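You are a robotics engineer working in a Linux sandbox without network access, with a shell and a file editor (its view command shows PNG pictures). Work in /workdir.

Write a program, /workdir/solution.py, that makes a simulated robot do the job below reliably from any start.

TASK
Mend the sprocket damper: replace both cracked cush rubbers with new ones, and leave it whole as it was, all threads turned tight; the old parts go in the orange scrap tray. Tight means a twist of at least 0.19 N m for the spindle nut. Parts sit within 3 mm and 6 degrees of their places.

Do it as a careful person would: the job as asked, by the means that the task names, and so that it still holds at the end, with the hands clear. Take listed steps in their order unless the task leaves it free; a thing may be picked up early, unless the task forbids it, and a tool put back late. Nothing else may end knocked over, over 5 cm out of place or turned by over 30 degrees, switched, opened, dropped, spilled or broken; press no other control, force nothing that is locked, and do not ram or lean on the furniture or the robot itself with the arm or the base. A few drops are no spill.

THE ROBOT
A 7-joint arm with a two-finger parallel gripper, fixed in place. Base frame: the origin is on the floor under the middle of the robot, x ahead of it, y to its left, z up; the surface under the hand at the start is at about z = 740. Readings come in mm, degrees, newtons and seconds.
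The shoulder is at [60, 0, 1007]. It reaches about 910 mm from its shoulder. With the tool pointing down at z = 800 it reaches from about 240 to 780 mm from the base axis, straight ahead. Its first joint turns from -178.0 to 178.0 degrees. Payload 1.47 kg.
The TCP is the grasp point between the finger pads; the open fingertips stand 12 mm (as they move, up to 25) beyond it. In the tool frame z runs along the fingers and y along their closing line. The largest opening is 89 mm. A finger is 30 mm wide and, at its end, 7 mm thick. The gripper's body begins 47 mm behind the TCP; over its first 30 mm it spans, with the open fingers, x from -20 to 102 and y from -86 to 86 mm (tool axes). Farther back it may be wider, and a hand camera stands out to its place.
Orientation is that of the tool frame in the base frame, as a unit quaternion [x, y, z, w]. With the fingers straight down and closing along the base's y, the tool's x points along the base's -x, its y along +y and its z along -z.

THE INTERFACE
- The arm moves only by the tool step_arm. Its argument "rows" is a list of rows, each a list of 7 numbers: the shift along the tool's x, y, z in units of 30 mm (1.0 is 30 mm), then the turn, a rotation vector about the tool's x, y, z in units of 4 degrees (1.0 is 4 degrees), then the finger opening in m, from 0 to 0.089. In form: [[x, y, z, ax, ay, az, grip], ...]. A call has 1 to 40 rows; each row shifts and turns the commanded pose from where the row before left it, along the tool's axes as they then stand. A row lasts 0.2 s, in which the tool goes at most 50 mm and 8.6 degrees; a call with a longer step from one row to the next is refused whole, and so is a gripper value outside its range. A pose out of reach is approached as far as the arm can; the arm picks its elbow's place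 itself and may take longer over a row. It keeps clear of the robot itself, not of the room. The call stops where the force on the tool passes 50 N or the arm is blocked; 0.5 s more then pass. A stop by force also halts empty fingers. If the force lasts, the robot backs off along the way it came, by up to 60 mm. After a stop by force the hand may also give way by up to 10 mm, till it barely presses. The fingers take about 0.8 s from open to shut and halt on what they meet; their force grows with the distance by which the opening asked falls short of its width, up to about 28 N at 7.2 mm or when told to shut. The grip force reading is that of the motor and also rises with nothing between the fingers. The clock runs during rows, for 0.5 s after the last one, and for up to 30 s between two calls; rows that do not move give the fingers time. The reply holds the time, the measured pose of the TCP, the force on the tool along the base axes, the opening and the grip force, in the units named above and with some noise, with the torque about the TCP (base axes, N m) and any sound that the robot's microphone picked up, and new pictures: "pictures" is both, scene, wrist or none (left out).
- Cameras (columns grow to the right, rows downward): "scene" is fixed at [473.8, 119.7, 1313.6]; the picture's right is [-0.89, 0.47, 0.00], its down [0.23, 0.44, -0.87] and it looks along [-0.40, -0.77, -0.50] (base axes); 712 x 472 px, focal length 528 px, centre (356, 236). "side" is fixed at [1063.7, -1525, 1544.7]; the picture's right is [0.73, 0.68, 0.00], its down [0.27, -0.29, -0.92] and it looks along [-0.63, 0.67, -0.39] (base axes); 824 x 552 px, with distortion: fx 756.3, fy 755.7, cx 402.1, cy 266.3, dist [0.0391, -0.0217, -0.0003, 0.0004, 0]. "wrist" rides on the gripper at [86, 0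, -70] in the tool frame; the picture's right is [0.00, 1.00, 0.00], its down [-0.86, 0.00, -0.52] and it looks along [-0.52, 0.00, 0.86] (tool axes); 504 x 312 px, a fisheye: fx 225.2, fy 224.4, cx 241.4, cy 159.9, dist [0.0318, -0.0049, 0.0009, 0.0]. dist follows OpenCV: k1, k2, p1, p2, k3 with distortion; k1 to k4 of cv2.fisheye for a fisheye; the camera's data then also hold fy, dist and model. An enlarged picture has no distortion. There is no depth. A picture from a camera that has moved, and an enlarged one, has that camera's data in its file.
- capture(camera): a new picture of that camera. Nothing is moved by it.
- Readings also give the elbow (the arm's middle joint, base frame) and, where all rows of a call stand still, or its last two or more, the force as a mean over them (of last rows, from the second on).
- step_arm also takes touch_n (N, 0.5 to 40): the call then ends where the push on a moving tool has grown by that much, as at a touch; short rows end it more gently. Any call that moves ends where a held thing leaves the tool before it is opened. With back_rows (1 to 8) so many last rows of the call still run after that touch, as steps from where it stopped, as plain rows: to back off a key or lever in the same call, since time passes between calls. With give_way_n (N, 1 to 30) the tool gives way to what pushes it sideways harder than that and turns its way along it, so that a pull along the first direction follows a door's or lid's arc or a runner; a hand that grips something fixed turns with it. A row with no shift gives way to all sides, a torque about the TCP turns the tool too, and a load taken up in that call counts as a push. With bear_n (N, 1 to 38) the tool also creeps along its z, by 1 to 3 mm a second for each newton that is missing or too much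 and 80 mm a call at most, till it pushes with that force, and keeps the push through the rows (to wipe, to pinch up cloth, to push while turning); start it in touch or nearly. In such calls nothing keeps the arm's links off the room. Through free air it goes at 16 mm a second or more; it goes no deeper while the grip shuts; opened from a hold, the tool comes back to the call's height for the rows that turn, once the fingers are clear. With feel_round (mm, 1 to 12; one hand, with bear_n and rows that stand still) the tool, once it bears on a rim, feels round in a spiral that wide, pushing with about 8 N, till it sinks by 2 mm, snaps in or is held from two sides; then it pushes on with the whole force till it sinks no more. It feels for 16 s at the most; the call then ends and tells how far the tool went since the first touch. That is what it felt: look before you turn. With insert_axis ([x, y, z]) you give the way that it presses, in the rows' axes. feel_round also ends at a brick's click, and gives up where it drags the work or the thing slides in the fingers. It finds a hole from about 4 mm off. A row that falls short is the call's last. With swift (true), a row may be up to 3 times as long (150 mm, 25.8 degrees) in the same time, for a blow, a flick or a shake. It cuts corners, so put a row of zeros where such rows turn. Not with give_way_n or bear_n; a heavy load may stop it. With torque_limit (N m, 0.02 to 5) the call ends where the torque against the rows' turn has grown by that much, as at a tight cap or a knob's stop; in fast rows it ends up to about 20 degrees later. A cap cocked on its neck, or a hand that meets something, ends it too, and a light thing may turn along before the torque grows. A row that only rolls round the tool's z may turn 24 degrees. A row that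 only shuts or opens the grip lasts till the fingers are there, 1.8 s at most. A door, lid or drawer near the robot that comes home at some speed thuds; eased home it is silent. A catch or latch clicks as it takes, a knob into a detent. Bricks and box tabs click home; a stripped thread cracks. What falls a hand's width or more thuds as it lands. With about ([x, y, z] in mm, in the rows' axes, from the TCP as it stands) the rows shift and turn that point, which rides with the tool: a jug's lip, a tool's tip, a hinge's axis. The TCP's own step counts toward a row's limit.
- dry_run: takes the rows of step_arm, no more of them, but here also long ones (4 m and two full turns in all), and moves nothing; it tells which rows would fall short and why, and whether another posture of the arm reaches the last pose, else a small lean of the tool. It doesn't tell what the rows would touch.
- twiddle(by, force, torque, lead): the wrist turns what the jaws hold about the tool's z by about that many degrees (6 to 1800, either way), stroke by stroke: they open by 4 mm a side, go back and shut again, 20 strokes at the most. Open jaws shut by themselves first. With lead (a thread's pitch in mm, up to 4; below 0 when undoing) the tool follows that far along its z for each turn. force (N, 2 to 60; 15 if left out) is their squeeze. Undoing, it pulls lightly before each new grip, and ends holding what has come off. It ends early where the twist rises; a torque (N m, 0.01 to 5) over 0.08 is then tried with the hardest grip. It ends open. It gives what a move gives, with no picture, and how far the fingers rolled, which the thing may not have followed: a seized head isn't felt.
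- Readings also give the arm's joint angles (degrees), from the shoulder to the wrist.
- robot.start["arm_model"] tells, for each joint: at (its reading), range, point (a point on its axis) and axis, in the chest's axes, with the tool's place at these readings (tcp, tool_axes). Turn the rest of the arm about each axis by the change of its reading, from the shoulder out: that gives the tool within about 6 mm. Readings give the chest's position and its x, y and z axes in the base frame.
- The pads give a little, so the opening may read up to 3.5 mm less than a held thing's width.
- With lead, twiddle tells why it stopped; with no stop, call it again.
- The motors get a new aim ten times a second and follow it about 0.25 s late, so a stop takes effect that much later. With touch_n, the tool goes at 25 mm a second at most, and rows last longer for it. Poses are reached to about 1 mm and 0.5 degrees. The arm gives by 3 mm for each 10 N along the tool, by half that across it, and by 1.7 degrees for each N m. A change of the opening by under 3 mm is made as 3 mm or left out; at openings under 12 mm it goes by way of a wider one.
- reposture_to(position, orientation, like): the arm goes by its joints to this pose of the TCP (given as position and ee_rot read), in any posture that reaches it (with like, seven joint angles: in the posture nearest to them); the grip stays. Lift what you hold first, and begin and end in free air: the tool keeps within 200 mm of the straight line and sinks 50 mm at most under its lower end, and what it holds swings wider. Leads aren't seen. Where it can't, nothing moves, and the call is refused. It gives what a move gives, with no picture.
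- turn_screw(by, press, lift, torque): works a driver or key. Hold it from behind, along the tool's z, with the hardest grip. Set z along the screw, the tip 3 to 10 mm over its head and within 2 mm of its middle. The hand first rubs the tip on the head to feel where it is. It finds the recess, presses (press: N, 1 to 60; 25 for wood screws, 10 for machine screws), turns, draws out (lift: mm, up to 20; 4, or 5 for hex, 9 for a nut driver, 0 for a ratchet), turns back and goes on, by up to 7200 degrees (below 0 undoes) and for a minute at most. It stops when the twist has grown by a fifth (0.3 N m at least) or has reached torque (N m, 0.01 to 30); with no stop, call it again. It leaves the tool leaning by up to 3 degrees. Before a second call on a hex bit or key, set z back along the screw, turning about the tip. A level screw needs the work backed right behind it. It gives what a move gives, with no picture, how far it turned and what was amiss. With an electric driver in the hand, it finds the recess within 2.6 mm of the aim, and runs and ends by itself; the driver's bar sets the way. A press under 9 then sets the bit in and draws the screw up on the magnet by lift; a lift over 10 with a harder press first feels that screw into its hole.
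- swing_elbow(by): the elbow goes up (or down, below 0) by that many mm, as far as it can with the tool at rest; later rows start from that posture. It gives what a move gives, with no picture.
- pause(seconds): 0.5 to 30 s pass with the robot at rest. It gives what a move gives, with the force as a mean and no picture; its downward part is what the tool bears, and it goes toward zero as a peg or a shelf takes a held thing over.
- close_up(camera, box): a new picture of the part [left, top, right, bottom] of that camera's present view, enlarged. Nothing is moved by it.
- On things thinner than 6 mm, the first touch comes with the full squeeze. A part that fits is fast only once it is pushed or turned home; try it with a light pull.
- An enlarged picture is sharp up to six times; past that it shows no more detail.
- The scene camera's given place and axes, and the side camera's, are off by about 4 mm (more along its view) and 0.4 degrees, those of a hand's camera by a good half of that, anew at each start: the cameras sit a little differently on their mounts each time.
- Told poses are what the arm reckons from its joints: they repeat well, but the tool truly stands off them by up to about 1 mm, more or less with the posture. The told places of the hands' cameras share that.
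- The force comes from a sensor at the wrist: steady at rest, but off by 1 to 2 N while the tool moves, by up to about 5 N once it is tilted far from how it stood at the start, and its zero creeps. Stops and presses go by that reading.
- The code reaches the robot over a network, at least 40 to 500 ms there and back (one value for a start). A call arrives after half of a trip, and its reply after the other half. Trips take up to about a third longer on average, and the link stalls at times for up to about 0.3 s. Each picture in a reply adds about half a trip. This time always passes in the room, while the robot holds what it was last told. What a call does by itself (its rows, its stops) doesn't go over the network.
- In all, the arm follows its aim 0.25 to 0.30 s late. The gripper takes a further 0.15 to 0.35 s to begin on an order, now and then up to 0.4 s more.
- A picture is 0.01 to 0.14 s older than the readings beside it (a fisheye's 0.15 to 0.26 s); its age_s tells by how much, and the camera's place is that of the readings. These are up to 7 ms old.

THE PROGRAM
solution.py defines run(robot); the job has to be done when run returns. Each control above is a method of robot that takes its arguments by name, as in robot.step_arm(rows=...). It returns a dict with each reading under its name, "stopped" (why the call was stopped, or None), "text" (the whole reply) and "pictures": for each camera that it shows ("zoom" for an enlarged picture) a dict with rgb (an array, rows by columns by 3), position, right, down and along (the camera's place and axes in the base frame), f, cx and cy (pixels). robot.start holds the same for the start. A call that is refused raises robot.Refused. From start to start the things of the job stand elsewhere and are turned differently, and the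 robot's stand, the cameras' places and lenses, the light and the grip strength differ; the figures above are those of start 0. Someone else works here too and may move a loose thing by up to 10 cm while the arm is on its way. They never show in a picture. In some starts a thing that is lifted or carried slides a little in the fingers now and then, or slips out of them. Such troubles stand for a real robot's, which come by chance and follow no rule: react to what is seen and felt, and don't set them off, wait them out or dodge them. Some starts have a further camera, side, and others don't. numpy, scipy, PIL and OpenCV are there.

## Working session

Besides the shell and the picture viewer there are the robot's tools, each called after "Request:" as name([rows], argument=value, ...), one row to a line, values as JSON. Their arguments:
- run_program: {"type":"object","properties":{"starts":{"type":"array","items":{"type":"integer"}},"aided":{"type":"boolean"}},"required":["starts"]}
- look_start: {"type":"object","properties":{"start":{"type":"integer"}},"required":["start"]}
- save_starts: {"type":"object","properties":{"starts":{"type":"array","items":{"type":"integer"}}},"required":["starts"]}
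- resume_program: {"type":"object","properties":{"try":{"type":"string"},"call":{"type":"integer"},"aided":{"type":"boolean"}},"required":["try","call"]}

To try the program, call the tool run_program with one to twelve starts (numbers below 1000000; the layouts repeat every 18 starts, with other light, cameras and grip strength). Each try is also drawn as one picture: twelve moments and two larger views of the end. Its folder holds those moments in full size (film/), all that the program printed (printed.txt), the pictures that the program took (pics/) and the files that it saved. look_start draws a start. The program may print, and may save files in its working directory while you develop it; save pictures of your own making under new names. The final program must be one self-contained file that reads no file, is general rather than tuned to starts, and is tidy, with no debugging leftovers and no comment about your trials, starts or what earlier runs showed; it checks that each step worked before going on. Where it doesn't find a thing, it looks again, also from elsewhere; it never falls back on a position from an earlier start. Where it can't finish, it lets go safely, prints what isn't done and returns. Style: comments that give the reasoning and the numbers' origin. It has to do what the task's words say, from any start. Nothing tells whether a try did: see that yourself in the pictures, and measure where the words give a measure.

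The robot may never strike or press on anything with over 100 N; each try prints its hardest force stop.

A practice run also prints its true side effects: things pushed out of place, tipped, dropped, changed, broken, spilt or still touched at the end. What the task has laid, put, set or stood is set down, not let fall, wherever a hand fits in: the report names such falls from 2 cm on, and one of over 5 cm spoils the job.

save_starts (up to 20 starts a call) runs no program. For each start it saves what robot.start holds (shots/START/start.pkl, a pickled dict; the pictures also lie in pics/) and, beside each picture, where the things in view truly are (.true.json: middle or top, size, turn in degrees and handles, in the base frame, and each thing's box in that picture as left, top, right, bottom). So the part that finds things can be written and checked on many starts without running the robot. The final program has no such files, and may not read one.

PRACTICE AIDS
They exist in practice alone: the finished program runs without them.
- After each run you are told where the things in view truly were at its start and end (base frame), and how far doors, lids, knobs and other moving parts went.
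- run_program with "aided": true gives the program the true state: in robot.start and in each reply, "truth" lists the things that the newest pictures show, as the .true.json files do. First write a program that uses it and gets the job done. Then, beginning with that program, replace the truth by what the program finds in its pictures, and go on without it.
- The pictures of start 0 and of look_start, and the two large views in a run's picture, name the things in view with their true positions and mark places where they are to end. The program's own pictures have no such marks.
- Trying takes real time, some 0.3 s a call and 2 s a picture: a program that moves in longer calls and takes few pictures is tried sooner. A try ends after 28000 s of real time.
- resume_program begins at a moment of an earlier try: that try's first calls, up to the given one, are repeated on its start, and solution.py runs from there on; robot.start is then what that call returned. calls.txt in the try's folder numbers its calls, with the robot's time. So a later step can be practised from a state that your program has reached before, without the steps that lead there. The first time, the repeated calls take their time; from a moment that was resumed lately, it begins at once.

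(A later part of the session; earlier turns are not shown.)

```bash
cd /workdir && sed -n 1,430p solution.py
```

```text
"""Mend the sprocket damper.

The nut, the washer, the spacer and the sprocket carrier come off the spindle and are parked on free
bench. The two cracked cush rubbers go into the scrap tray, the new ones are pressed into their cups,
and the stack goes back in reverse order, the nut being turned until the wrist feels the twist.

Parts are found by laying models of their edges over pictures from the hand's camera. Every grip is
checked by the finger gap, every placing by eye, and every fit by feeling the part's height. A part
that slips or is moved is searched for, in whatever attitude it has come to rest, and taken up again.

Units are mm, degrees and newtons, in the base frame. A pose is (x, y, z, yaw), z being the underside.
"""
import copy
from contextlib import suppress
from dataclasses import dataclass
from itertools import product

import cv2
import numpy as np
from scipy import ndimage
from scipy.spatial.transform import Rotation

UP = np.array([0.0, 0.0, 1.0])
LEVEL = np.zeros(3)


class Trouble(Exception):
    """A step went wrong, but can be tried again."""


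class GiveUp(Exception):
    """The job cannot be finished."""


# ------------------------------------------------------------------------------------------------
# Geometry

def wrap(angle, period=360.0):
    return (angle + period / 2) % period - period / 2


def unit(angle):
    a = np.radians(angle)
    return np.stack([np.cos(a), np.sin(a)], -1)


def turned(xy, angle):
    c, s = unit(angle)
    return np.asarray(xy, float) @ np.array([[c, s], [-s, c]])


def spun(vector):
    return Rotation.from_rotvec(vector, degrees=True).as_matrix()


def norm(v):
    return np.linalg.norm(v, axis=-1)


def at(xy, z):
    """The points xy, put at the height z."""
    xy = np.asarray(xy, float)[..., :2]
    return np.concatenate([xy, np.broadcast_to(np.asarray(z, float)[..., None], xy.shape[:-1] + (1,))], -1)


def grid(centre, half, step):
    n = int(round(half / step))
    ticks = np.arange(-n, n + 1) * step
    return np.stack(np.meshgrid(centre[0] + ticks, centre[1] + ticks), -1)


def yaw_and_lean(rotation):
    """Split a rotation into a turn about the vertical and, after it, a lean (a level rotation vector)."""
    _, _, z, w = Rotation.from_matrix(rotation).as_quat()
    yaw = wrap(2 * np.degrees(np.arctan2(z, w)))
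    return yaw, Rotation.from_matrix(rotation @ spun(-yaw * UP)).as_rotvec(degrees=True)


def off_oblong(xy, pose, length, width):
    """Distance from the outline of an oblong, below zero inside it."""
    q = abs(turned(xy - pose[:2], -pose[3])) - [length / 2, width / 2]
    return norm(np.maximum(q, 0)) + np.minimum(q.max(-1), 0)


# ------------------------------------------------------------------------------------------------
# Finding edge models in pictures. The steel parts mirror their surroundings, so their colour says
# little; the direction of their edges holds in any light.

class View:
    """A picture with its camera. mount corrects the told camera: three shifts, then three turns."""

    def __init__(self, picture, mount=(0, 0, 0, 0, 0, 0)):
        self.picture = picture
        self.rgb = np.asarray(picture['rgb'], np.float32)
        axes = np.array([picture[k] for k in ('right', 'down', 'along')], float).T
        self.origin = np.asarray(picture['position'], float) + axes @ mount[:3]
        self.axes = axes @ spun(mount[3:])

    def project(self, points):
        """Pixels of points, by OpenCV's fisheye or pinhole model."""
        p = self.picture
        x, y, z = np.moveaxis((points - self.origin) @ self.axes, -1, 0)
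        k = p.get('dist')
        if p.get('model') == 'fisheye':
            r = np.hypot(x, y) + 1e-9
            t = np.arctan2(r, z)
            s = t * np.polyval([*k[3::-1], 1], t * t) / r
            u, v = x * s, y * s
        else:
            # The limits keep points far outside the picture from folding back into it.
            z = np.maximum(z, 1e-3)
            u, v = np.clip(x / z, -2, 2), np.clip(y / z, -2, 2)
            if k is not None:
                r2 = np.minimum(u * u + v * v, 1)
                s = 1 + r2 * (k[0] + r2 * (k[1] + r2 * k[4]))
                u, v = (u * s + 2 * k[2] * u * v + k[3] * (r2 + 2 * u * u),
                        v * s + 2 * k[3] * u * v + k[2] * (r2 + 2 * v * v))
        return np.stack([p['f'] * u + p['cx'], p.get('fy', p['f']) * v + p['cy']], -1)

    def sample(self, points):
        """The colours at points, and which of the points lie within the picture."""
        uv = self.project(points).astype(np.float32)
        h, w = self.rgb.shape[:2]
        seen = (uv[..., 0] > 1) & (uv[..., 0] < w - 2) & (uv[..., 1] > 1) & (uv[..., 1] < h - 2)
        flat = uv.reshape(uv.shape[0], -1, 2)
        rgb = cv2.remap(self.rgb, flat, None, cv2.INTER_CUBIC, borderMode=cv2.BORDER_REPLICATE)
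        return np.clip(rgb, 0, 255).reshape(uv.shape[:-1] + (3,)), seen

    def showing(self, rgb):
        """The same camera with another picture."""
        view = copy.copy(self)
        view.rgb = rgb.astype(np.float32)
        return view

    def rays(self, points):
        return (points - self.origin) @ self.axes

    def drop(self, rays, z):
        """Where rays, given in the camera's axes, meet the height z."""
        rays = rays @ self.axes.T
        return self.origin[:2] + rays[..., :2] * ((z - self.origin[2]) / rays[..., 2])[..., None]


# The model of an upright thing is a table of points on its level edges: x, y, z, the outward normal
# (x, y), and the side: +1 shows only where the normal faces the camera, -1 where it faces away, 0 always.

def circle(radius, z, centre=(0, 0), count=36, side=0):
    normals = unit(np.arange(count) * 360 / count)
    return np.column_stack([at(centre + radius * normals, z), normals, np.full(count, side)])


def polygon(sides, across, z, count):
    """count points a side, kept off the corners, where the edge has no clear direction."""
    along = np.tile((np.arange(count) + 0.5) / count - 0.5, sides) * 0.85 * across * np.tan(np.pi / sides)
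    normals = unit(np.repeat(np.arange(sides), count) * 360 / sides)
    xy = normals * across / 2 + turned(normals, 90) * along[:, None]
    return np.column_stack([at(xy, z), normals, np.zeros(len(xy))])


def oblong(length, width, z, side):
    sides = zip(unit(90.0 * np.arange(4)), [length, width] * 2, [width, length] * 2)
    return np.array([[*(n * across / 2 + turned(n, 90) * t * along), z, *n, side]
                     for n, across, along in sides for t in np.linspace(-0.4, 0.4, 12)])


def placed(model, pose):
    return at(turned(model[:, :2], pose[3]), model[:, 2]) + pose[:3], turned(model[:, 3:5], pose[3])


def shown(model, pose, view):
    points, normals = placed(model, pose)
    return model[:, 5] * np.sum((view.origin - points)[:, :2] * normals, 1) >= 0


def edge_field(view, xy, z, step):
    """The edges on a level plane, as complex numbers of twice their direction, so that dark on light
    equals light on dark. Their size saturates at a contrast of 3 %, well over a camera's grain."""
    rgb, seen = view.sample(at(xy, z))
    image = cv2.GaussianBlur(np.log(rgb + 25), (0, 0), 0.8)
    gy, gx = np.gradient(image, axis=(0, 1))
    field = ((gx + 1j * gy) ** 2).sum(-1) / ((gx * gx + gy * gy).sum(-1) + 0.03 ** 2)
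    return ndimage.gaussian_filter(field * seen, 0.5).astype(np.complex64)


def match(view, templates, centre, half, step):
    """Score templates (points, normals) at every shift of grid(centre, half, step).
    1 means a clear edge in the right direction at every point; clutter averages 0.
    A handful of points could match by chance, so it cannot score in full."""
    n = int(round(half / step))
    every = np.vstack([points for points, _ in templates])
    pad = int(abs(every[:, :2] - centre[:2]).max() / step) + 2
    xy = grid(centre, (n + pad) * step, step)
    fields = {z: edge_field(view, xy, z, step) for z in set(every[:, 2])}
    scores = []
    for points, normals in templates:
        cells = np.round((points[:, :2] - centre[:2]) / step).astype(int) + pad
        turns = ((normals @ [1, -1j]) ** 2).astype(np.complex64)
        total = np.zeros((2 * n + 1, 2 * n + 1), np.complex64)
        for (i, j), turn, z in zip(cells.tolist(), turns, points[:, 2]):
            total += fields[z][j:j + 2 * n + 1, i:i + 2 * n + 1] * turn
        scores.append(total.real / max(len(points), 24))
    return np.array(scores)


def peaks(score, apart, count):
    found = np.argwhere(score == ndimage.maximum_filter(score, int(apart)))
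    return [tuple(cell) for cell in found[np.argsort(-score[tuple(found.T)])[:count]]]


def sightings(view, model, centre, z, half, step, yaws=(0,), count=5):
    """The best few (pose, score) of a model that stands at the height z, within half of centre."""
    poses = [np.array([*centre[:2], z, yaw]) for yaw in yaws]
    scores = match(view, [placed(model[shown(model, pose, view)], pose) for pose in poses], centre, half, step)
    xy, score, best = grid(centre, half, step), scores.max(0), scores.argmax(0)
    return [(np.array([*xy[cell], z, yaws[best[cell]]]), score[cell]) for cell in peaks(score, 20 / step, count)]


def search(view, model, centre, z, half, step, yaws=(0,)):
    return sightings(view, model, centre, z, half, step, yaws, 1)[0]


def edge_shifts(view, points, across, along, reach):
    """How far across from each point the picture's edge lies, and a weight for its contrast."""
    offsets = np.linspace(-reach - 0.3, reach + 0.3, 2 * int(reach * 10) + 7)
    rgb, seen = view.sample(points[:, None, None] + across[:, None, None] * offsets[:, None, None]
                            + along[:, None, None] * np.linspace(-0.6, 0.6, 5)[:, None])
    profile = rgb.mean(2)
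    slope = norm(ndimage.gaussian_filter1d(profile, 2, axis=1, order=1, mode='nearest'))
    # Prefer the nearer of two edges, climb to its crest, and lay a parabola through that.
    rows, last = np.arange(len(points)), len(offsets) - 2
    k = np.argmax(slope * np.exp(-0.5 * (offsets / reach) ** 2), 1).clip(1, last)
    for _ in range(3):
        k = (k + (slope[rows, k + 1] > slope[rows, k]) - (slope[rows, k - 1] > slope[rows, k])).clip(1, last)
    a, b, c = slope[rows, k - 1], slope[rows, k], slope[rows, k + 1]
    crest = (0.5 * (a - c) / np.minimum(a - 2 * b + c, -1e-6)).clip(-1, 1)
    contrast = (b / (profile.mean((1, 2)) + 25) / 0.03).clip(0, 1)
    return offsets[k] + (offsets[1] - offsets[0]) * crest, contrast * seen.all((1, 2)) * (b >= np.maximum(a, c))


def edges(view, model, pose, reach):
    points, normals = placed(model, pose)
    shift, weight = edge_shifts(view, points, at(normals, 0), at(turned(normals, 90), 0), reach)
    return shift, weight * shown(model, pose, view)


def robust_step(slopes, misses, weights, stiffness, pull=0.0, scale=1.0):
    """Least squares that ever more ignore what doesn't fit (shadows, highlights, neighbours).
    stiffness draws each unknown toward pull, which settles those that the edges leave open."""
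    step = np.zeros(slopes.shape[1])
    for share in (1.0, 0.5, 0.3, 0.2, 0.2):
        w = weights / (1 + ((misses - slopes @ step) / (share * scale)) ** 2)
        step = np.linalg.solve(slopes.T @ (slopes * w[:, None]) + np.diag(stiffness),
                               slopes.T @ (w * misses) + stiffness * pull)
    return step


def pose_slopes(model, pose):
    """How far each edge point moves along its normal with the pose's x, y and yaw."""
    points, normals = placed(model, pose)
    lever = np.radians(turned(points[:, :2] - pose[:2], 90))
    return np.column_stack([normals, np.sum(lever * normals, 1)])


def refined(view, model, pose, reaches=(1.5, 0.8)):
    pose = np.array(pose, float)
    for reach in reaches:
        misses, weights = edges(view, model, pose, reach)
        pose[[0, 1, 3]] += robust_step(pose_slopes(model, pose), misses, weights, np.array([0.05, 0.05, 0.002]))
    return pose


class Solid:
    """The edges of a part about its middle, for finding it in any attitude from several views.
    Each point has a tangent and the normals of the two faces that meet there."""

    def __init__(self, *groups):
        self.points, self.tangents, self.left, self.right, self.rounded = map(np.concatenate, zip(*groups))

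    @staticmethod
    def rim(model, end=1, outer=False, rounded=False):
        """An edge of the upper (end=1) or the lower face; an outer one also shows from the side."""
        face = np.tile(end * UP, (len(model), 1))
        return (model[:, :3] * [1, 1, end], at(turned(model[:, 3:5], 90), 0), face,
                at(model[:, 3:5], 0) if outer else face, np.full(len(model), rounded))

    @staticmethod
    def wall(across, height, sides=24):
        """The upright edges of a prism; with many sides it stands for a round wall."""
        angles = np.repeat((np.arange(sides) + 0.5) * 360 / sides, 3)
        points = at(unit(angles) * across / 2 / np.cos(np.pi / sides), np.tile([-1, 0, 1], sides) * height / 3)
        return (points, np.tile(UP, (len(angles), 1)), at(unit(angles - 180 / sides), 0),
                at(unit(angles + 180 / sides), 0), np.full(len(angles), sides > 6))

    def depth(self, rotation):
        """How far the lowest point lies below the middle."""
        return -(self.points @ rotation[2]).min()

    def contour(self, view, middle, rotation, shading=False):
        """The visible points, their tangents, and the direction across them in the picture. A rounded
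        edge is sharp only where it is the outline, but elsewhere its shading runs the same way."""
        points, tangents = middle + self.points @ rotation.T, self.tangents @ rotation.T
        rays = (points - view.origin) / norm(points - view.origin)[:, None]
        left, right = (np.sum(faces @ rotation.T * rays, 1) < 0 for faces in (self.left, self.right))
        across = np.cross(tangents, rays)
        seen = np.where(self.rounded & (not shading), left != right, left | right) & (norm(across) > 0.35)
        return points[seen], tangents[seen], across[seen] / norm(across[seen])[:, None]

    def template(self, view, middle, rotation, z):
        """The contour as the camera throws it on the height z; points that crowd together count once."""
        points, tangents, _ = self.contour(view, middle, rotation, shading=True)
        here, ahead = view.drop(view.rays(points), z), view.drop(view.rays(points + 0.1 * tangents), z)
        keep = ~np.tril(norm(here[:, None] - here) < 1.5, -1).any(1)
        return at(here[keep], z), turned((ahead - here) / norm(ahead - here)[:, None], 90)[keep]

    def scores(self, views, middles, rotations, half, step):
        """match() over several views. The worst counts half, as something may stand in its way."""
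        z = np.mean(middles, 0)[2]
        each = np.array([match(view, [self.template(view, m, r, z) for m, r in zip(middles, rotations)],
                               middles[0], half, step) for view in views])
        return (each.sum(0) - 0.5 * each.min(0)) / (len(views) - 0.5)

    def sightings(self, views, rotations, centre, floor, half):
        """The best two (score, middle, rotation) of the part lying on a floor, within half of centre."""
        middles = [at(centre, floor + self.depth(rotation)) for rotation in rotations]
        scores = self.scores(views, middles, rotations, half, 1.2)
        xy, score, best = grid(centre, half, 1.2), scores.max(0), scores.argmax(0)
        return [(score[cell], at(xy[cell], middles[best[cell]][2]), rotations[best[cell]])
                for cell in peaks(score, 15, 2)]

    def refined(self, views, middle, rotation):
        """Fit place and attitude to the edges of all views: (score, middle, rotation).
        The larger the part, the farther a rough attitude puts its edges off."""
        for reach in np.geomspace(max(norm(self.points).max() / 18, 2), 1, 6):
            slopes, misses, weights = [], [], []
            for view in views:
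                points, tangents, across = self.contour(view, middle, rotation)
                shift, weight = edge_shifts(view, points, across, tangents, reach)
                slopes.append(np.column_stack([across, np.radians(np.cross(points - middle, across))]))
                misses.append(shift)
                weights.append(weight)
            step = robust_step(np.vstack(slopes), np.concatenate(misses), np.concatenate(weights),
                               np.array([0.05] * 3 + [0.02] * 3), scale=reach)
            middle, rotation = middle + step[:3], spun(step[3:]) @ rotation
        return self.scores(views, [middle], [rotation], 0, 0.5).item(), middle, rotation


# ------------------------------------------------------------------------------------------------
# The damper and its parts. Outlines are measured in enlarged pictures, heights by touch, and widths
# between the fingers. Heights count from the bench, those within a model from the part's underside.

PLATE_SIDE, PLATE_TOP = 170, 9
HUB_RADIUS, HUB_TOP = 74, 66
SPINDLE_RADIUS, SPINDLE_TOP = 8, 166.6
CUP_RING, CUP_TOP = 44, 77
FIFTHS = 72.0 * np.arange(5)
DISC_TOP, BOSS_RADIUS = 31, 25
TRAY_SIZE, TRAY_TOP, TRAY_FLOOR = (128, 108), 30, 4
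LEAFLET_DEPTH, LEAFLET_TOP = 193, 265
PITCH = 1.5

PLATE_RIMS = polygon(4, PLATE_SIDE, 4, count=16)
TIP_RIM = circle(4.3, 0, count=24)
# The tray is orange all over, so its outline is the far rim and the near foot.
TRAY_OUTLINE = np.vstack([oblong(130, 110, TRAY_TOP, -1), oblong(*TRAY_SIZE, 1, 1)])
# Five holes and the boss. The five bolt heads stand over the pins, and so over the cups.
HOLE_RIMS = np.vstack([circle(8.3, 30, 48.8 * unit(a + 36), 14) for a in FIFTHS])
DISC_RIMS = np.vstack([HOLE_RIMS, circle(23.9, 52), circle(18.8, 52)])
BOLT_RIMS = np.vstack([circle(6.9, 34, CUP_RING * unit(a), 8) for a in FIFTHS])


def ring(outer, bore, wall, rounded=False):
    return Solid(wall, *[Solid.rim(bore, end) for end in (1, -1)],
                 *[Solid.rim(outer, end, True, rounded) for end in (1, -1)])


def attitudes(tilts, yaws=(0,)):
    """Rotations about 15 degrees apart at each tilt; at 90 degrees the part lies on a flat."""
    return [spun(at(unit(way), 0) * tilt) @ spun((yaw if tilt < 90 else way + 30) * UP)
            for tilt in tilts for yaw in (yaws if tilt < 90 else yaws[:1])
            for way in np.arange(0, 360 if tilt < 90 else 180, 15 / max(np.sin(np.radians(tilt)), 1 / 24))]


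@dataclass(eq=False)
class Kind:
    rims: np.ndarray    # its edges when it stands upright
    solid: Solid        # its edges in any attitude
    attitudes: list     # the attitudes to search after a fall
    radius: float
    height: float
    width: float        # the finger gap on it
    opening: float      # the gap with which the fingers go round it
    tips: float         # the fingertips' height over its underside, as low as its seat leaves room
    seat: float         # the height of its underside when it is fitted
    mouth: float        # that height where it first meets the spindle or the cup
    entered: float      # below that height it has gone on
    push: float         # the force with which it is felt into place
    feeler: float = 21  # the gap with which the fingers touch its top, astride the spindle
    period: float = 0   # the turn after which it looks the same, if it isn't round
    flats: float = 0    # the turn from one pair of gripping faces to the next

    @property
    def yaws(self):
        return np.arange(0, self.period or 1, 4.0)


TILTS = (0, 22, 45, 68, 90)
# The spindle's end is plain, so the nut slides 12 mm down it before its thread begins.
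NUT = Kind(np.vstack([polygon(6, 23.9, 15, count=6), circle(7.8, 15, count=24)]),
           ring(polygon(6, 23.9, 7.5, count=4), circle(7.8, 7.5, count=16), Solid.wall(23.9, 15, 6)),
           attitudes(TILTS, (0, 20, 40)), radius=14, height=15, width=24, opening=40, tips=2.5,
           seat=146, mouth=SPINDLE_TOP, entered=160, push=8, period=60, flats=60)
THREAD_START = 155
WASHER = Kind(np.vstack([circle(17.75, 4), circle(8.3, 4, count=24)]),
              ring(circle(17.75, 2), circle(8.3, 2, count=18), Solid.wall(35.5, 4)),
              attitudes(TILTS[:-1]), radius=18, height=4, width=35, opening=50, tips=0.3,
              seat=142, mouth=SPINDLE_TOP, entered=150, push=6)
SPACER = Kind(np.vstack([circle(12.6, 16), circle(8.3, 16, count=30)]),
              ring(circle(12.6, 8, count=28), circle(8.3, 8, count=18), Solid.wall(25.2, 16)),
              attitudes(TILTS), radius=13, height=16, width=25.5, opening=40, tips=3,
              seat=126, mouth=SPINDLE_TOP, entered=135, push=6)
# The carrier is held by its boss, which grips like a ten-sided prism; its bore begins 22 mm over its pins' ends.
CARRIER = Kind(np.vstack([DISC_RIMS, BOLT_RIMS]),
               Solid(Solid.rim(np.vstack([HOLE_RIMS, BOLT_RIMS, circle(18.8, 52)]) - [0, 0, 26, 0, 0, 0]),
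                     Solid.rim(circle(23.9, 26), outer=True),
                     Solid.rim(np.vstack([circle(CUP_RING, 26, count=5), circle(72, 0, count=10)]), end=-1)),
               attitudes(range(0, 60, 14), range(0, 72, 8)), radius=74, height=52, width=48.5, opening=70, tips=36,
               seat=74, mouth=SPINDLE_TOP - 22, entered=83, push=10, feeler=30, period=72, flats=36)
# A rubber gives by 3.5 mm in the grip, and is held above its cup's rim.
RUBBER = Kind(np.vstack([circle(15, 23.3), circle(7, 26, count=18), circle(15, 0, side=1)]),
              ring(circle(14.5, 11.5, count=32), circle(7, 13, count=16), Solid.wall(30, 21), rounded=True),
```

```bash
cd /workdir && sed -n 430,860p solution.py
```

```text
              ring(circle(14.5, 11.5, count=32), circle(7, 13, count=16), Solid.wall(30, 21), rounded=True),
              attitudes(TILTS), radius=15, height=26, width=26.5, opening=42, tips=14,
              seat=HUB_TOP, mouth=CUP_TOP, entered=73, push=15, feeler=0)


class Part:
    """place is one of: hub (on the spindle or in a cup), home (fitted there and checked), bench (parked),
    tray, hand, lost, loose (found upright on the bench) and astray (found anywhere or anyhow else)."""

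    def __init__(self, name, kind, pose, place, worn=False):
        self.name, self.kind, self.place, self.worn = name, kind, place, worn
        self.pose, self.lean = np.array(pose, float), LEVEL
        self.seat = self.pose.copy() if place == 'hub' else None

    @property
    def middle(self):
        return self.pose[:3] + self.kind.height / 2 * UP

    @property
    def rotation(self):
        return spun(self.lean) @ spun(self.pose[3] * UP)

    def seen_at(self, pose, lean=LEVEL):
        """A picture gives the yaw only up to the part's symmetry, so take the one nearest to the last."""
        yaw = self.pose[3] + wrap(pose[3] - self.pose[3], self.kind.period) if self.kind.period else 0
        self.pose, self.lean = np.array([*pose[:3], yaw]), lean


def tint(rgb):
    """Red against green and yellow against blue, apart from brightness."""
    r, g, b = np.moveaxis(rgb + 6, -1, 0)
    return np.stack([r - g, (r + g) / 2 - b], -1) / (r + g + b)[..., None] * 3


def balanced(view):
    """The view without its camera's colour cast. Bench, floor and walls are all rather grey, so the
    colour that prevails in a wide picture is taken for grey. What is over-exposed stays the brightest."""
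    rgb = view.rgb[::4, ::4].reshape(-1, 3)
    rgb = rgb[(rgb.min(1) > 12) & (rgb.max(1) < 250)]
    cast = np.median(rgb / rgb.mean(1, keepdims=True), 0)
    return view.showing(view.rgb / np.where(view.rgb < 250, cast, cast.min()))


def ring_colours(view, pose, radii, height):
    xy = pose[:2] + np.multiply.outer(np.asarray(radii, float), unit(np.arange(0, 360, 4)))
    return view.sample(at(xy, pose[2] + height))[0].reshape(-1, 3)


# The plate's tint is (0.3, 0.8) and the tray's (1.0, 0.8). Over-exposure pales them to about half of that.

def damper_guesses(view, bench):
    """(pose, score) of the sprocket at each place within reach where a yellow plate seems to ring a hub."""
    xy = grid((0, 0), 850, 5)
    rgb, seen = balanced(view).sample(at(xy, bench))
    red, yellow = tint(rgb).transpose(2, 0, 1)
    mask = seen & (yellow > 0.4) & (red > -0.2) & (red < 0.7 * yellow)
    r = norm(grid((0, 0), 160, 5))
    plate = ((r > 70) & (r < 105)) - 0.5 * ((r > 125) & (r < 160))
    score = cv2.filter2D(mask.astype(np.float32), -1, plate.astype(np.float32))
    score *= (norm(xy) < 780) & (norm(xy) > 250)
    return [search(view, CARRIER.rims, xy[cell], bench + CARRIER.seat, 60, 1.5, CARRIER.yaws)
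            for cell in peaks(score, 17, 4) if score[cell] > 20]


def tray_in(view, centre, bench, half):
    """(pose, score) of the orange patch of the tray's size; the outline tells it from an orange rag."""
    view, xy = balanced(view), grid(centre, half, 3)
    rgb, seen = view.sample(at(xy, bench + 25))
    red, yellow = tint(rgb).transpose(2, 0, 1)
    mask = (seen & (yellow > 0.3) & (red > 0.2) & (red > 0.45 * yellow)).astype(np.float32)
    share = cv2.blur(mask, (35, 35)) - cv2.blur(mask, (71, 71))
    found = [(None, 0)]
    for cell in peaks(share, 35, 3):
        if share[cell] > 0.25:
            # The outline is drawn a little over half way from grey to the patch's own redness.
            limit = 0.6 * np.median(red[(norm(xy - xy[cell]) < 45)])
            patch = view.showing(np.where(tint(view.rgb)[..., :1] > limit, [200] * 3, 0))
            pose, score = search(patch, TRAY_OUTLINE, xy[cell], bench, 36, 2, np.arange(0, 180, 3.0))
            found.append((refined(patch, TRAY_OUTLINE, pose, (3, 2)), score))
    return max(found, key=lambda sighting: sighting[1])


# ------------------------------------------------------------------------------------------------
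# The arm. The tool's attitude is a heading (where its x axis, the camera's side, points) and a lean.

SHOULDER = np.array([60.0, 0.0, 1007.0])
# From the arm's model: the wrist lies 250 mm behind the TCP. Its distance from the shoulder and the
# last joint's roll are kept somewhat inside their limits.
WRIST_LENGTH = 250
FOLD, STRETCH = 200, 705
ROLL_LIMIT = 165
GIVE = 0.7  # mm by which the TCP stays behind its aim for each newton that it pushes down
DOWNWARD = np.diag([1.0, -1.0, -1.0])


def finger_reach(gap):
    """How far the fingertips stand beyond the TCP; they swing forward as they shut (measured by touch)."""
    return np.interp(gap, [0, 12, 24, 30, 36, 45, 56, 70, 89],
                     [24.1, 24.9, 24.9, 24.8, 24.5, 23.3, 21.8, 18.6, 12.2])


def hand_points(gap):
    """Points on the outside of the hand in tool axes: fingers, their links, body, camera and wrist."""
    g, tips = gap / 2, finger_reach(gap)
    side = [(x, g + out, z) for x in (-15, 0, 15) for out, z in ((0, tips), (7, tips), (14, 12), (21, -12))]
    side += [(0, g + 35, -27), (0, g + 47, -42)]
    side += [(x, y, -47) for x in (-28, 0, 28) for y in range(0, 53, 13)]
    side += [(x, 13, -62) for x in (72, 89, 106)] + [(50, 0, -95), (-58, 20, -78)]
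    side += [(*radius * unit(a), z) for radius, z in ((50, -150), (65, -WRIST_LENGTH)) for a in range(0, 181, 45)]
    return np.vstack([side, np.array(side) * [1, -1, 1]])


def attitude(heading, lean=LEVEL):
    return spun(lean) @ spun(heading * UP) @ DOWNWARD


def heading_and_lean(rotation):
    return yaw_and_lean(rotation @ DOWNWARD)


def azimuth(position):
    x, y = position[:2] - SHOULDER[:2]
    return np.degrees(np.arctan2(y, x))


def stretch(position, lean):
    return norm(position + WRIST_LENGTH * spun(lean) @ UP - SHOULDER)


def reaching_lean(position, lean=LEVEL):
    """The lean, with as much outward lean added as it takes to reach a far place."""
    outward = at(unit(azimuth(position) - 90), 0)
    for extra in range(36):
        if stretch(position, lean + extra * outward) <= STRETCH:
            return lean + extra * outward
    raise Trouble('the place is out of reach')


class Arm:
    """Moves to poses in the base frame. Rows count from the commanded pose, which is tracked as the aim."""

    def __init__(self, robot):
        self.robot = robot
        self.opening = min(robot.start['finger_gap'], 89)
        self.holding, self.held_gap = False, 0
        self.read(robot.start)
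        self.take_over_pose()

    def read(self, reply):
        self.position = np.array(reply['position'], float)
        self.rotation = Rotation.from_quat(reply['ee_rot']).as_matrix()
        self.heading, _ = heading_and_lean(self.rotation)
        self.force = np.array(reply['ft_force'], float)
        self.gap = reply['finger_gap']
        self.joints = reply['joint angles']
        self.roll = self.joints[6]
        self.elbow = reply['elbow']
        self.stopped = reply['stopped'] or ''

    def take_over_pose(self, share=1.0):
        """Bring the tracked aim to the measured pose; a small share follows drift but not noise."""
        if share == 1.0:
            self.aim, self.aim_rotation = self.position, self.rotation
        else:
            self.aim = self.aim + share * (self.position - self.aim)
            miss = Rotation.from_matrix(self.rotation @ self.aim_rotation.T).as_rotvec(degrees=True)
            self.aim_rotation = spun(share * miss) @ self.aim_rotation

    def roll_at(self, position, heading):
        """The last joint's angle there: it makes up for the first joint's turn, and turns the tool."""
        return wrap(self.roll + wrap(azimuth(position) - azimuth(self.position)) - (heading - self.heading))

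    def turn_to(self, position, heading):
        """The turn to that heading, the way round that doesn't cross the last joint's stop."""
        return self.roll + wrap(azimuth(position) - azimuth(self.position)) - self.roll_at(position, heading)

    def reaches(self, position, heading, lean):
        """A sideways lean takes up some of the last joint's range, at most about its own size."""
        sideways = abs(lean[:2] @ unit(azimuth(position)))
        return (abs(self.roll_at(position, heading)) <= ROLL_LIMIT - sideways
                and FOLD <= stretch(position, lean) <= STRETCH + 2)

    def send(self, rows, **options):
        rows = [[*map(float, row), self.opening / 1000] for row in rows]
        self.read(self.robot.step_arm(rows=rows, **options))
        # Even the spindle, on which emptied fingers may shut, is under three quarters as wide as any part.
        if self.holding and (self.gap < 0.75 * self.held_gap or 'left the tool' in self.stopped):
            self.holding = False
            self.take_over_pose()
            raise Trouble('it slipped out of the fingers')

    def rows_to(self, position, heading, lean, step):
        """A straight line in rows of at most step mm and 8 degrees."""
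        first_heading, first_lean = heading_and_lean(self.aim_rotation)
        turn = wrap(heading - first_heading)
        turn += 360 * np.round((self.turn_to(position, heading) - turn) / 360)
        count = int(max(norm(position - self.aim) / step, (abs(turn) + norm(lean - first_lean)) / 8)) + 1
        rows, before = [], self.aim_rotation
        for k in range(1, count + 1):
            after = attitude(first_heading + turn * k / count, first_lean + (lean - first_lean) * k / count)
            rows.append([*(before.T @ (position - self.aim) / count / 30),
                         *(Rotation.from_matrix(before.T @ after).as_rotvec(degrees=True) / 4)])
            before = after
        return rows

    def move(self, position, heading=None, lean=LEVEL, step=30, touch=None, rest=0):
        """Go there, then rest for so many rows. With touch (N), stop at a contact and return True."""
        position = np.array(position, float)
        if heading is None:
            heading = heading_and_lean(self.aim_rotation)[0]
        lean = reaching_lean(position, lean)
        rows = self.rows_to(position, heading, lean, step) + [np.zeros(6)] * rest
        for k in range(0, len(rows), 40):
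            self.send(rows[k:k + 40], **({'touch_n': touch} if touch else {}))
            if self.stopped:
                break
        if touch and 'as much as was asked' in self.stopped:
            way = (position - self.aim) / norm(position - self.aim)
            self.aim = self.aim + way * ((self.position - self.aim) @ way)
            return True
        self.aim, self.aim_rotation = position, attitude(heading, lean)
        # A row that falls short ends the call without a stop, so the arrival has to be checked.
        miss = norm(self.position - position)
        if self.stopped or miss > 12 or abs(wrap(self.heading - heading)) > 4:
            self.take_over_pose()
            raise Trouble(self.stopped or 'the arm fell short of its aim')
        if not touch:
            self.take_over_pose(1.0 if miss > 1.5 else 0.4)
        return False

    def cross(self, position, heading, lean):
        """A move through free air. A lean can make the elbow sag toward the work, so it is put up again."""
        self.move(position, heading, lean, step=25)
        if self.elbow[2] < SHOULDER[2] + 80:
            self.read(self.robot.swing_elbow(by=150))

    def straighten(self, z):
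        """The arm keeps its elbow to the side once it is there, and the first joint then runs into its stop.
        The change of posture swings the tool about, so it is made at the safe height z."""
        way = azimuth(self.position)
        if abs(self.joints[0] - way) < 45:
            return
        roll = np.clip(wrap(way - self.heading), -120, 120)
        self.rise(z)
        self.move(self.aim, way - roll)
        self.read(self.robot.reposture_to(position=self.position.tolist(),
                                          orientation=Rotation.from_matrix(self.rotation).as_quat().tolist(),
                                          like=np.array([way, 0, 0, self.joints[3], 0, 85, roll]).tolist()))
        self.take_over_pose()

    def settle(self, position, heading, lean, step=10):
        """Move, and correct until the place is reached to better than the arm's usual millimetre."""
        for _ in range(3):
            self.move(position, heading, lean, step, rest=1)
            if norm((self.position - position)[:2]) < 0.6 and abs(self.position[2] - position[2]) < 1:
                break

    def rise(self, z, step=20, touch=None):
        lean = heading_and_lean(self.aim_rotation)[1]
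        if self.position[2] < z - 1 and self.move(at(self.aim, z), lean=lean, step=step, touch=touch):
            raise Trouble('the hand is caught under something')

    def jaws(self, opening):
        self.opening = opening
        self.holding = self.holding and opening == 0
        self.send([np.zeros(6)])

    def feel_height(self, xy, expected, margin):
        """The height at which the fingertips meet something; -inf if they don't, to margin below expected."""
        reach = finger_reach(self.opening)
        self.move(at(xy, expected + reach + margin), step=5, touch=3)
        if not self.move(at(xy, expected + reach - margin), step=1.5, touch=2):
            return -np.inf
        return self.position[2] - reach

    def feel_in(self, push, spiral):
        """Bear down and feel round until the held part sinks in."""
        self.send([np.zeros(6)] * 10, bear_n=push, feel_round=spiral)
        self.take_over_pose()
        self.aim = self.aim - GIVE * max(self.force[2], 0) * UP

    def wipe(self, shift, push):
        """From a touch, move along the level while bearing down."""
        self.send(self.rows_to(self.aim + at(shift, 0), *heading_and_lean(self.aim_rotation), 3), bear_n=push)
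        self.take_over_pose()

    def press(self, force):
        """From a touch, push down with that force and come back. The steps are a little less than the
        missing force calls for, and yield sideways, so that the push is straight and never overshoots."""
        start = self.aim
        for _ in range(10):
            missing = force - self.force[2]
            if missing < 2:
                break
            target = self.aim + [*(0.25 * self.force[:2]), -min(6, 0.8 * GIVE * missing)]
            self.send(self.rows_to(target, *heading_and_lean(self.aim_rotation), 3))
            self.aim = target
            if self.stopped:
                self.take_over_pose()
                break
        self.move(start + 4 * UP, step=6)

    def twiddle(self, turn, torque, calls):
        """Turn a nut (on, if turn is over 0) by up to calls times turn, until something stops it."""
        self.holding = False
        for _ in range(calls):
            self.read(self.robot.twiddle(by=turn, lead=PITCH if turn > 0 else -PITCH, torque=torque))
            self.take_over_pose()
            self.holding = 'still held' in self.stopped
            self.opening = 0 if self.holding else self.gap
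            if self.stopped:
                break


# ------------------------------------------------------------------------------------------------
# The hand's camera

class Eye:
    def __init__(self, robot, arm):
        self.robot, self.arm = robot, arm
        self.lens = robot.start['pictures']['wrist']
        self.mount = np.zeros(6)
        first = View(self.lens)
        self.place = arm.rotation.T @ (first.origin - arm.position)
        self.axes = arm.rotation.T @ first.axes

    def wide(self):
        return View(self.robot.capture(camera='wrist')['pictures']['wrist'], self.mount)

    def close(self, point, radius):
        """An enlarged picture of a level disc. A box under 80 px would show no more detail."""
        right, down, along = (self.arm.rotation @ self.axes).T
        origin = self.arm.position + self.arm.rotation @ self.place
        view = View({**self.lens, 'position': origin, 'right': right, 'down': down, 'along': along}, self.mount)
        uv = view.project(point + at(radius * unit(np.arange(0, 360, 30)), 0))
        half = np.clip(np.ptp(uv, axis=0).max() / 2, 40, 130)
        middle = np.clip((uv.min(0) + uv.max(0)) / 2, half, np.array(view.rgb.shape[1::-1]) - half)
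        box = [float(v) for v in (*(middle - half), *(middle + half))]
        return View(self.robot.close_up(camera='wrist', box=box)['pictures']['zoom'], self.mount)

    def calibrate(self, targets):
        """Find how the camera truly sits, with the poses of targets (model, rough pose, pictures).

        It is off by some millimetres, more than the parts' play on the spindle. That error turns with
        the hand while the targets stand still, so pictures from several headings, of targets at
        different heights, separate the two."""
        poses = np.array([pose for _, pose, _ in targets], float)
        # The mount's shifts are a few mm and its turns a few tenths of a degree; the poses are free.
        stiffness = np.concatenate([[0.05] * 3, [3.0] * 3, np.full(3 * len(targets), 1e-3)])
        for sweep, reach in enumerate((1.0, 1.5, 1.0, 0.7)):
            slopes, misses, weights = [], [], []
            for k, (model, _, pictures) in enumerate(targets):
                for picture in pictures:
                    view, seen = View(picture, self.mount), poses[k]
                    if sweep == 0:
                        # At first each picture shows the target at a place of its own.
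                        seen, _ = search(view, model, seen[:2], seen[2], 10, 0.5, [seen[3]])
                    shift, weight = edges(view, model, seen, reach)
                    points, normals = placed(model, seen)
                    rays = view.rays(points + at(normals, 0) * shift[:, None])
                    points, normals = placed(model, poses[k])
                    mounts = self.mount + np.vstack([np.zeros(6), 0.01 * np.eye(6)])
                    miss = np.array([np.sum((View(picture, mount).drop(rays, points[:, 2]) - points[:, :2])
                                            * normals, 1) for mount in mounts])
                    slope = np.zeros((len(points), len(stiffness)))
                    slope[:, :6] = (miss[0] - miss[1:]).T / 0.01
                    slope[:, 6 + 3 * k:9 + 3 * k] = pose_slopes(model, poses[k])
                    slopes.append(slope)
                    misses.append(miss[0])
                    weights.append(weight)
            slopes, misses, weights = np.vstack(slopes), np.concatenate(misses), np.concatenate(weights)
            step = robust_step(slopes, misses, weights, stiffness, np.pad(-self.mount, (0, 3 * len(targets))))
            self.mount = self.mount + step[:6]
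            poses[:, [0, 1, 3]] += step[6:].reshape(-1, 3)
        # Edges are found to about 0.1 mm, so a far greater rest means that the models lie on other edges.
        if np.median(abs(misses - slopes @ step)[weights > 0.5]) > 0.35:
            self.mount = np.zeros(6)
            raise Trouble('the views of the damper do not agree')
        return poses


# ------------------------------------------------------------------------------------------------
# A map of the bench: where it is bare, what stands on it, and where there is room

class Bench:
    CELL = 4

    def __init__(self, views, plate, hub):
        self.plate, self.hub, self.z = plate, hub, plate[2]
        self.tray, self.parts, self.shunned = None, [], []
        self.xy = grid(hub, 480, self.CELL)
        plans = [view.sample(at(self.xy, self.z)) for view in views]
        # The bench's colour is the one that prevails just outside the plate's corners.
        near = (norm(self.xy - hub) > 125) & (norm(self.xy - hub) < 170)
        tints = np.vstack([tint(rgb)[near & seen] for rgb, seen in plans])
        self.tint = np.median(tints, 0)
        for _ in range(4):
            self.tint = np.median(tints[norm(tints - self.tint) < 0.1], 0)
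        self.bare = np.any([self.is_bare(cv2.blur(rgb, (3, 3))) & seen for rgb, seen in plans], 0)
        self.outline()

    def is_bare(self, rgb):
        """The bench is greenish. So is white paper once its red is over-exposed, hence the second test."""
        return (norm(tint(rgb) - self.tint) < 0.085) & (rgb[..., 0] < 235)

    def others(self, part):
        return [p for p in self.parts if p is not part and p.place not in ('hand', 'lost')]

    def outline(self):
        """Find the usable top round the damper: what is bare, or lies under a known thing.
        The leaflet stands behind the plate, on the side where that top ends first."""
        top = self.bare | (off_oblong(self.xy, self.plate, PLATE_SIDE, PLATE_SIDE) < 8)
        if self.tray is not None:
            top |= off_oblong(self.xy, self.tray, *TRAY_SIZE) < 9
        for part in self.others(None):
            top |= norm(self.xy - part.pose[:2]) < part.kind.radius + 8
        labels, _ = ndimage.label(ndimage.binary_closing(ndimage.binary_opening(top), iterations=2))
        top = labels == labels[len(top) // 2, len(top) // 2]
        self.back = min(unit(self.plate[3] + 90.0 * np.arange(4)),
                        key=lambda way: top[norm(self.xy - self.hub - 200 * way) < 80].mean())
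        before = top | ((self.xy - self.hub) @ self.back < 90)
        distance = ndimage.distance_transform_edt
        self.inside, self.before_leaflet = (self.CELL * (distance(a) - distance(~a)) for a in (top, before))

    def lookup(self, table, xy):
        cells = (xy - self.xy[0, 0]) / self.CELL
        return ndimage.map_coordinates(table, cells[:, ::-1].T, order=1, mode='nearest')

    def off_leaflet(self, points):
        """Distance of points from the leaflet. Taken down along its slope, they can be looked up in the map."""
        height = points[:, 2] - self.z
```

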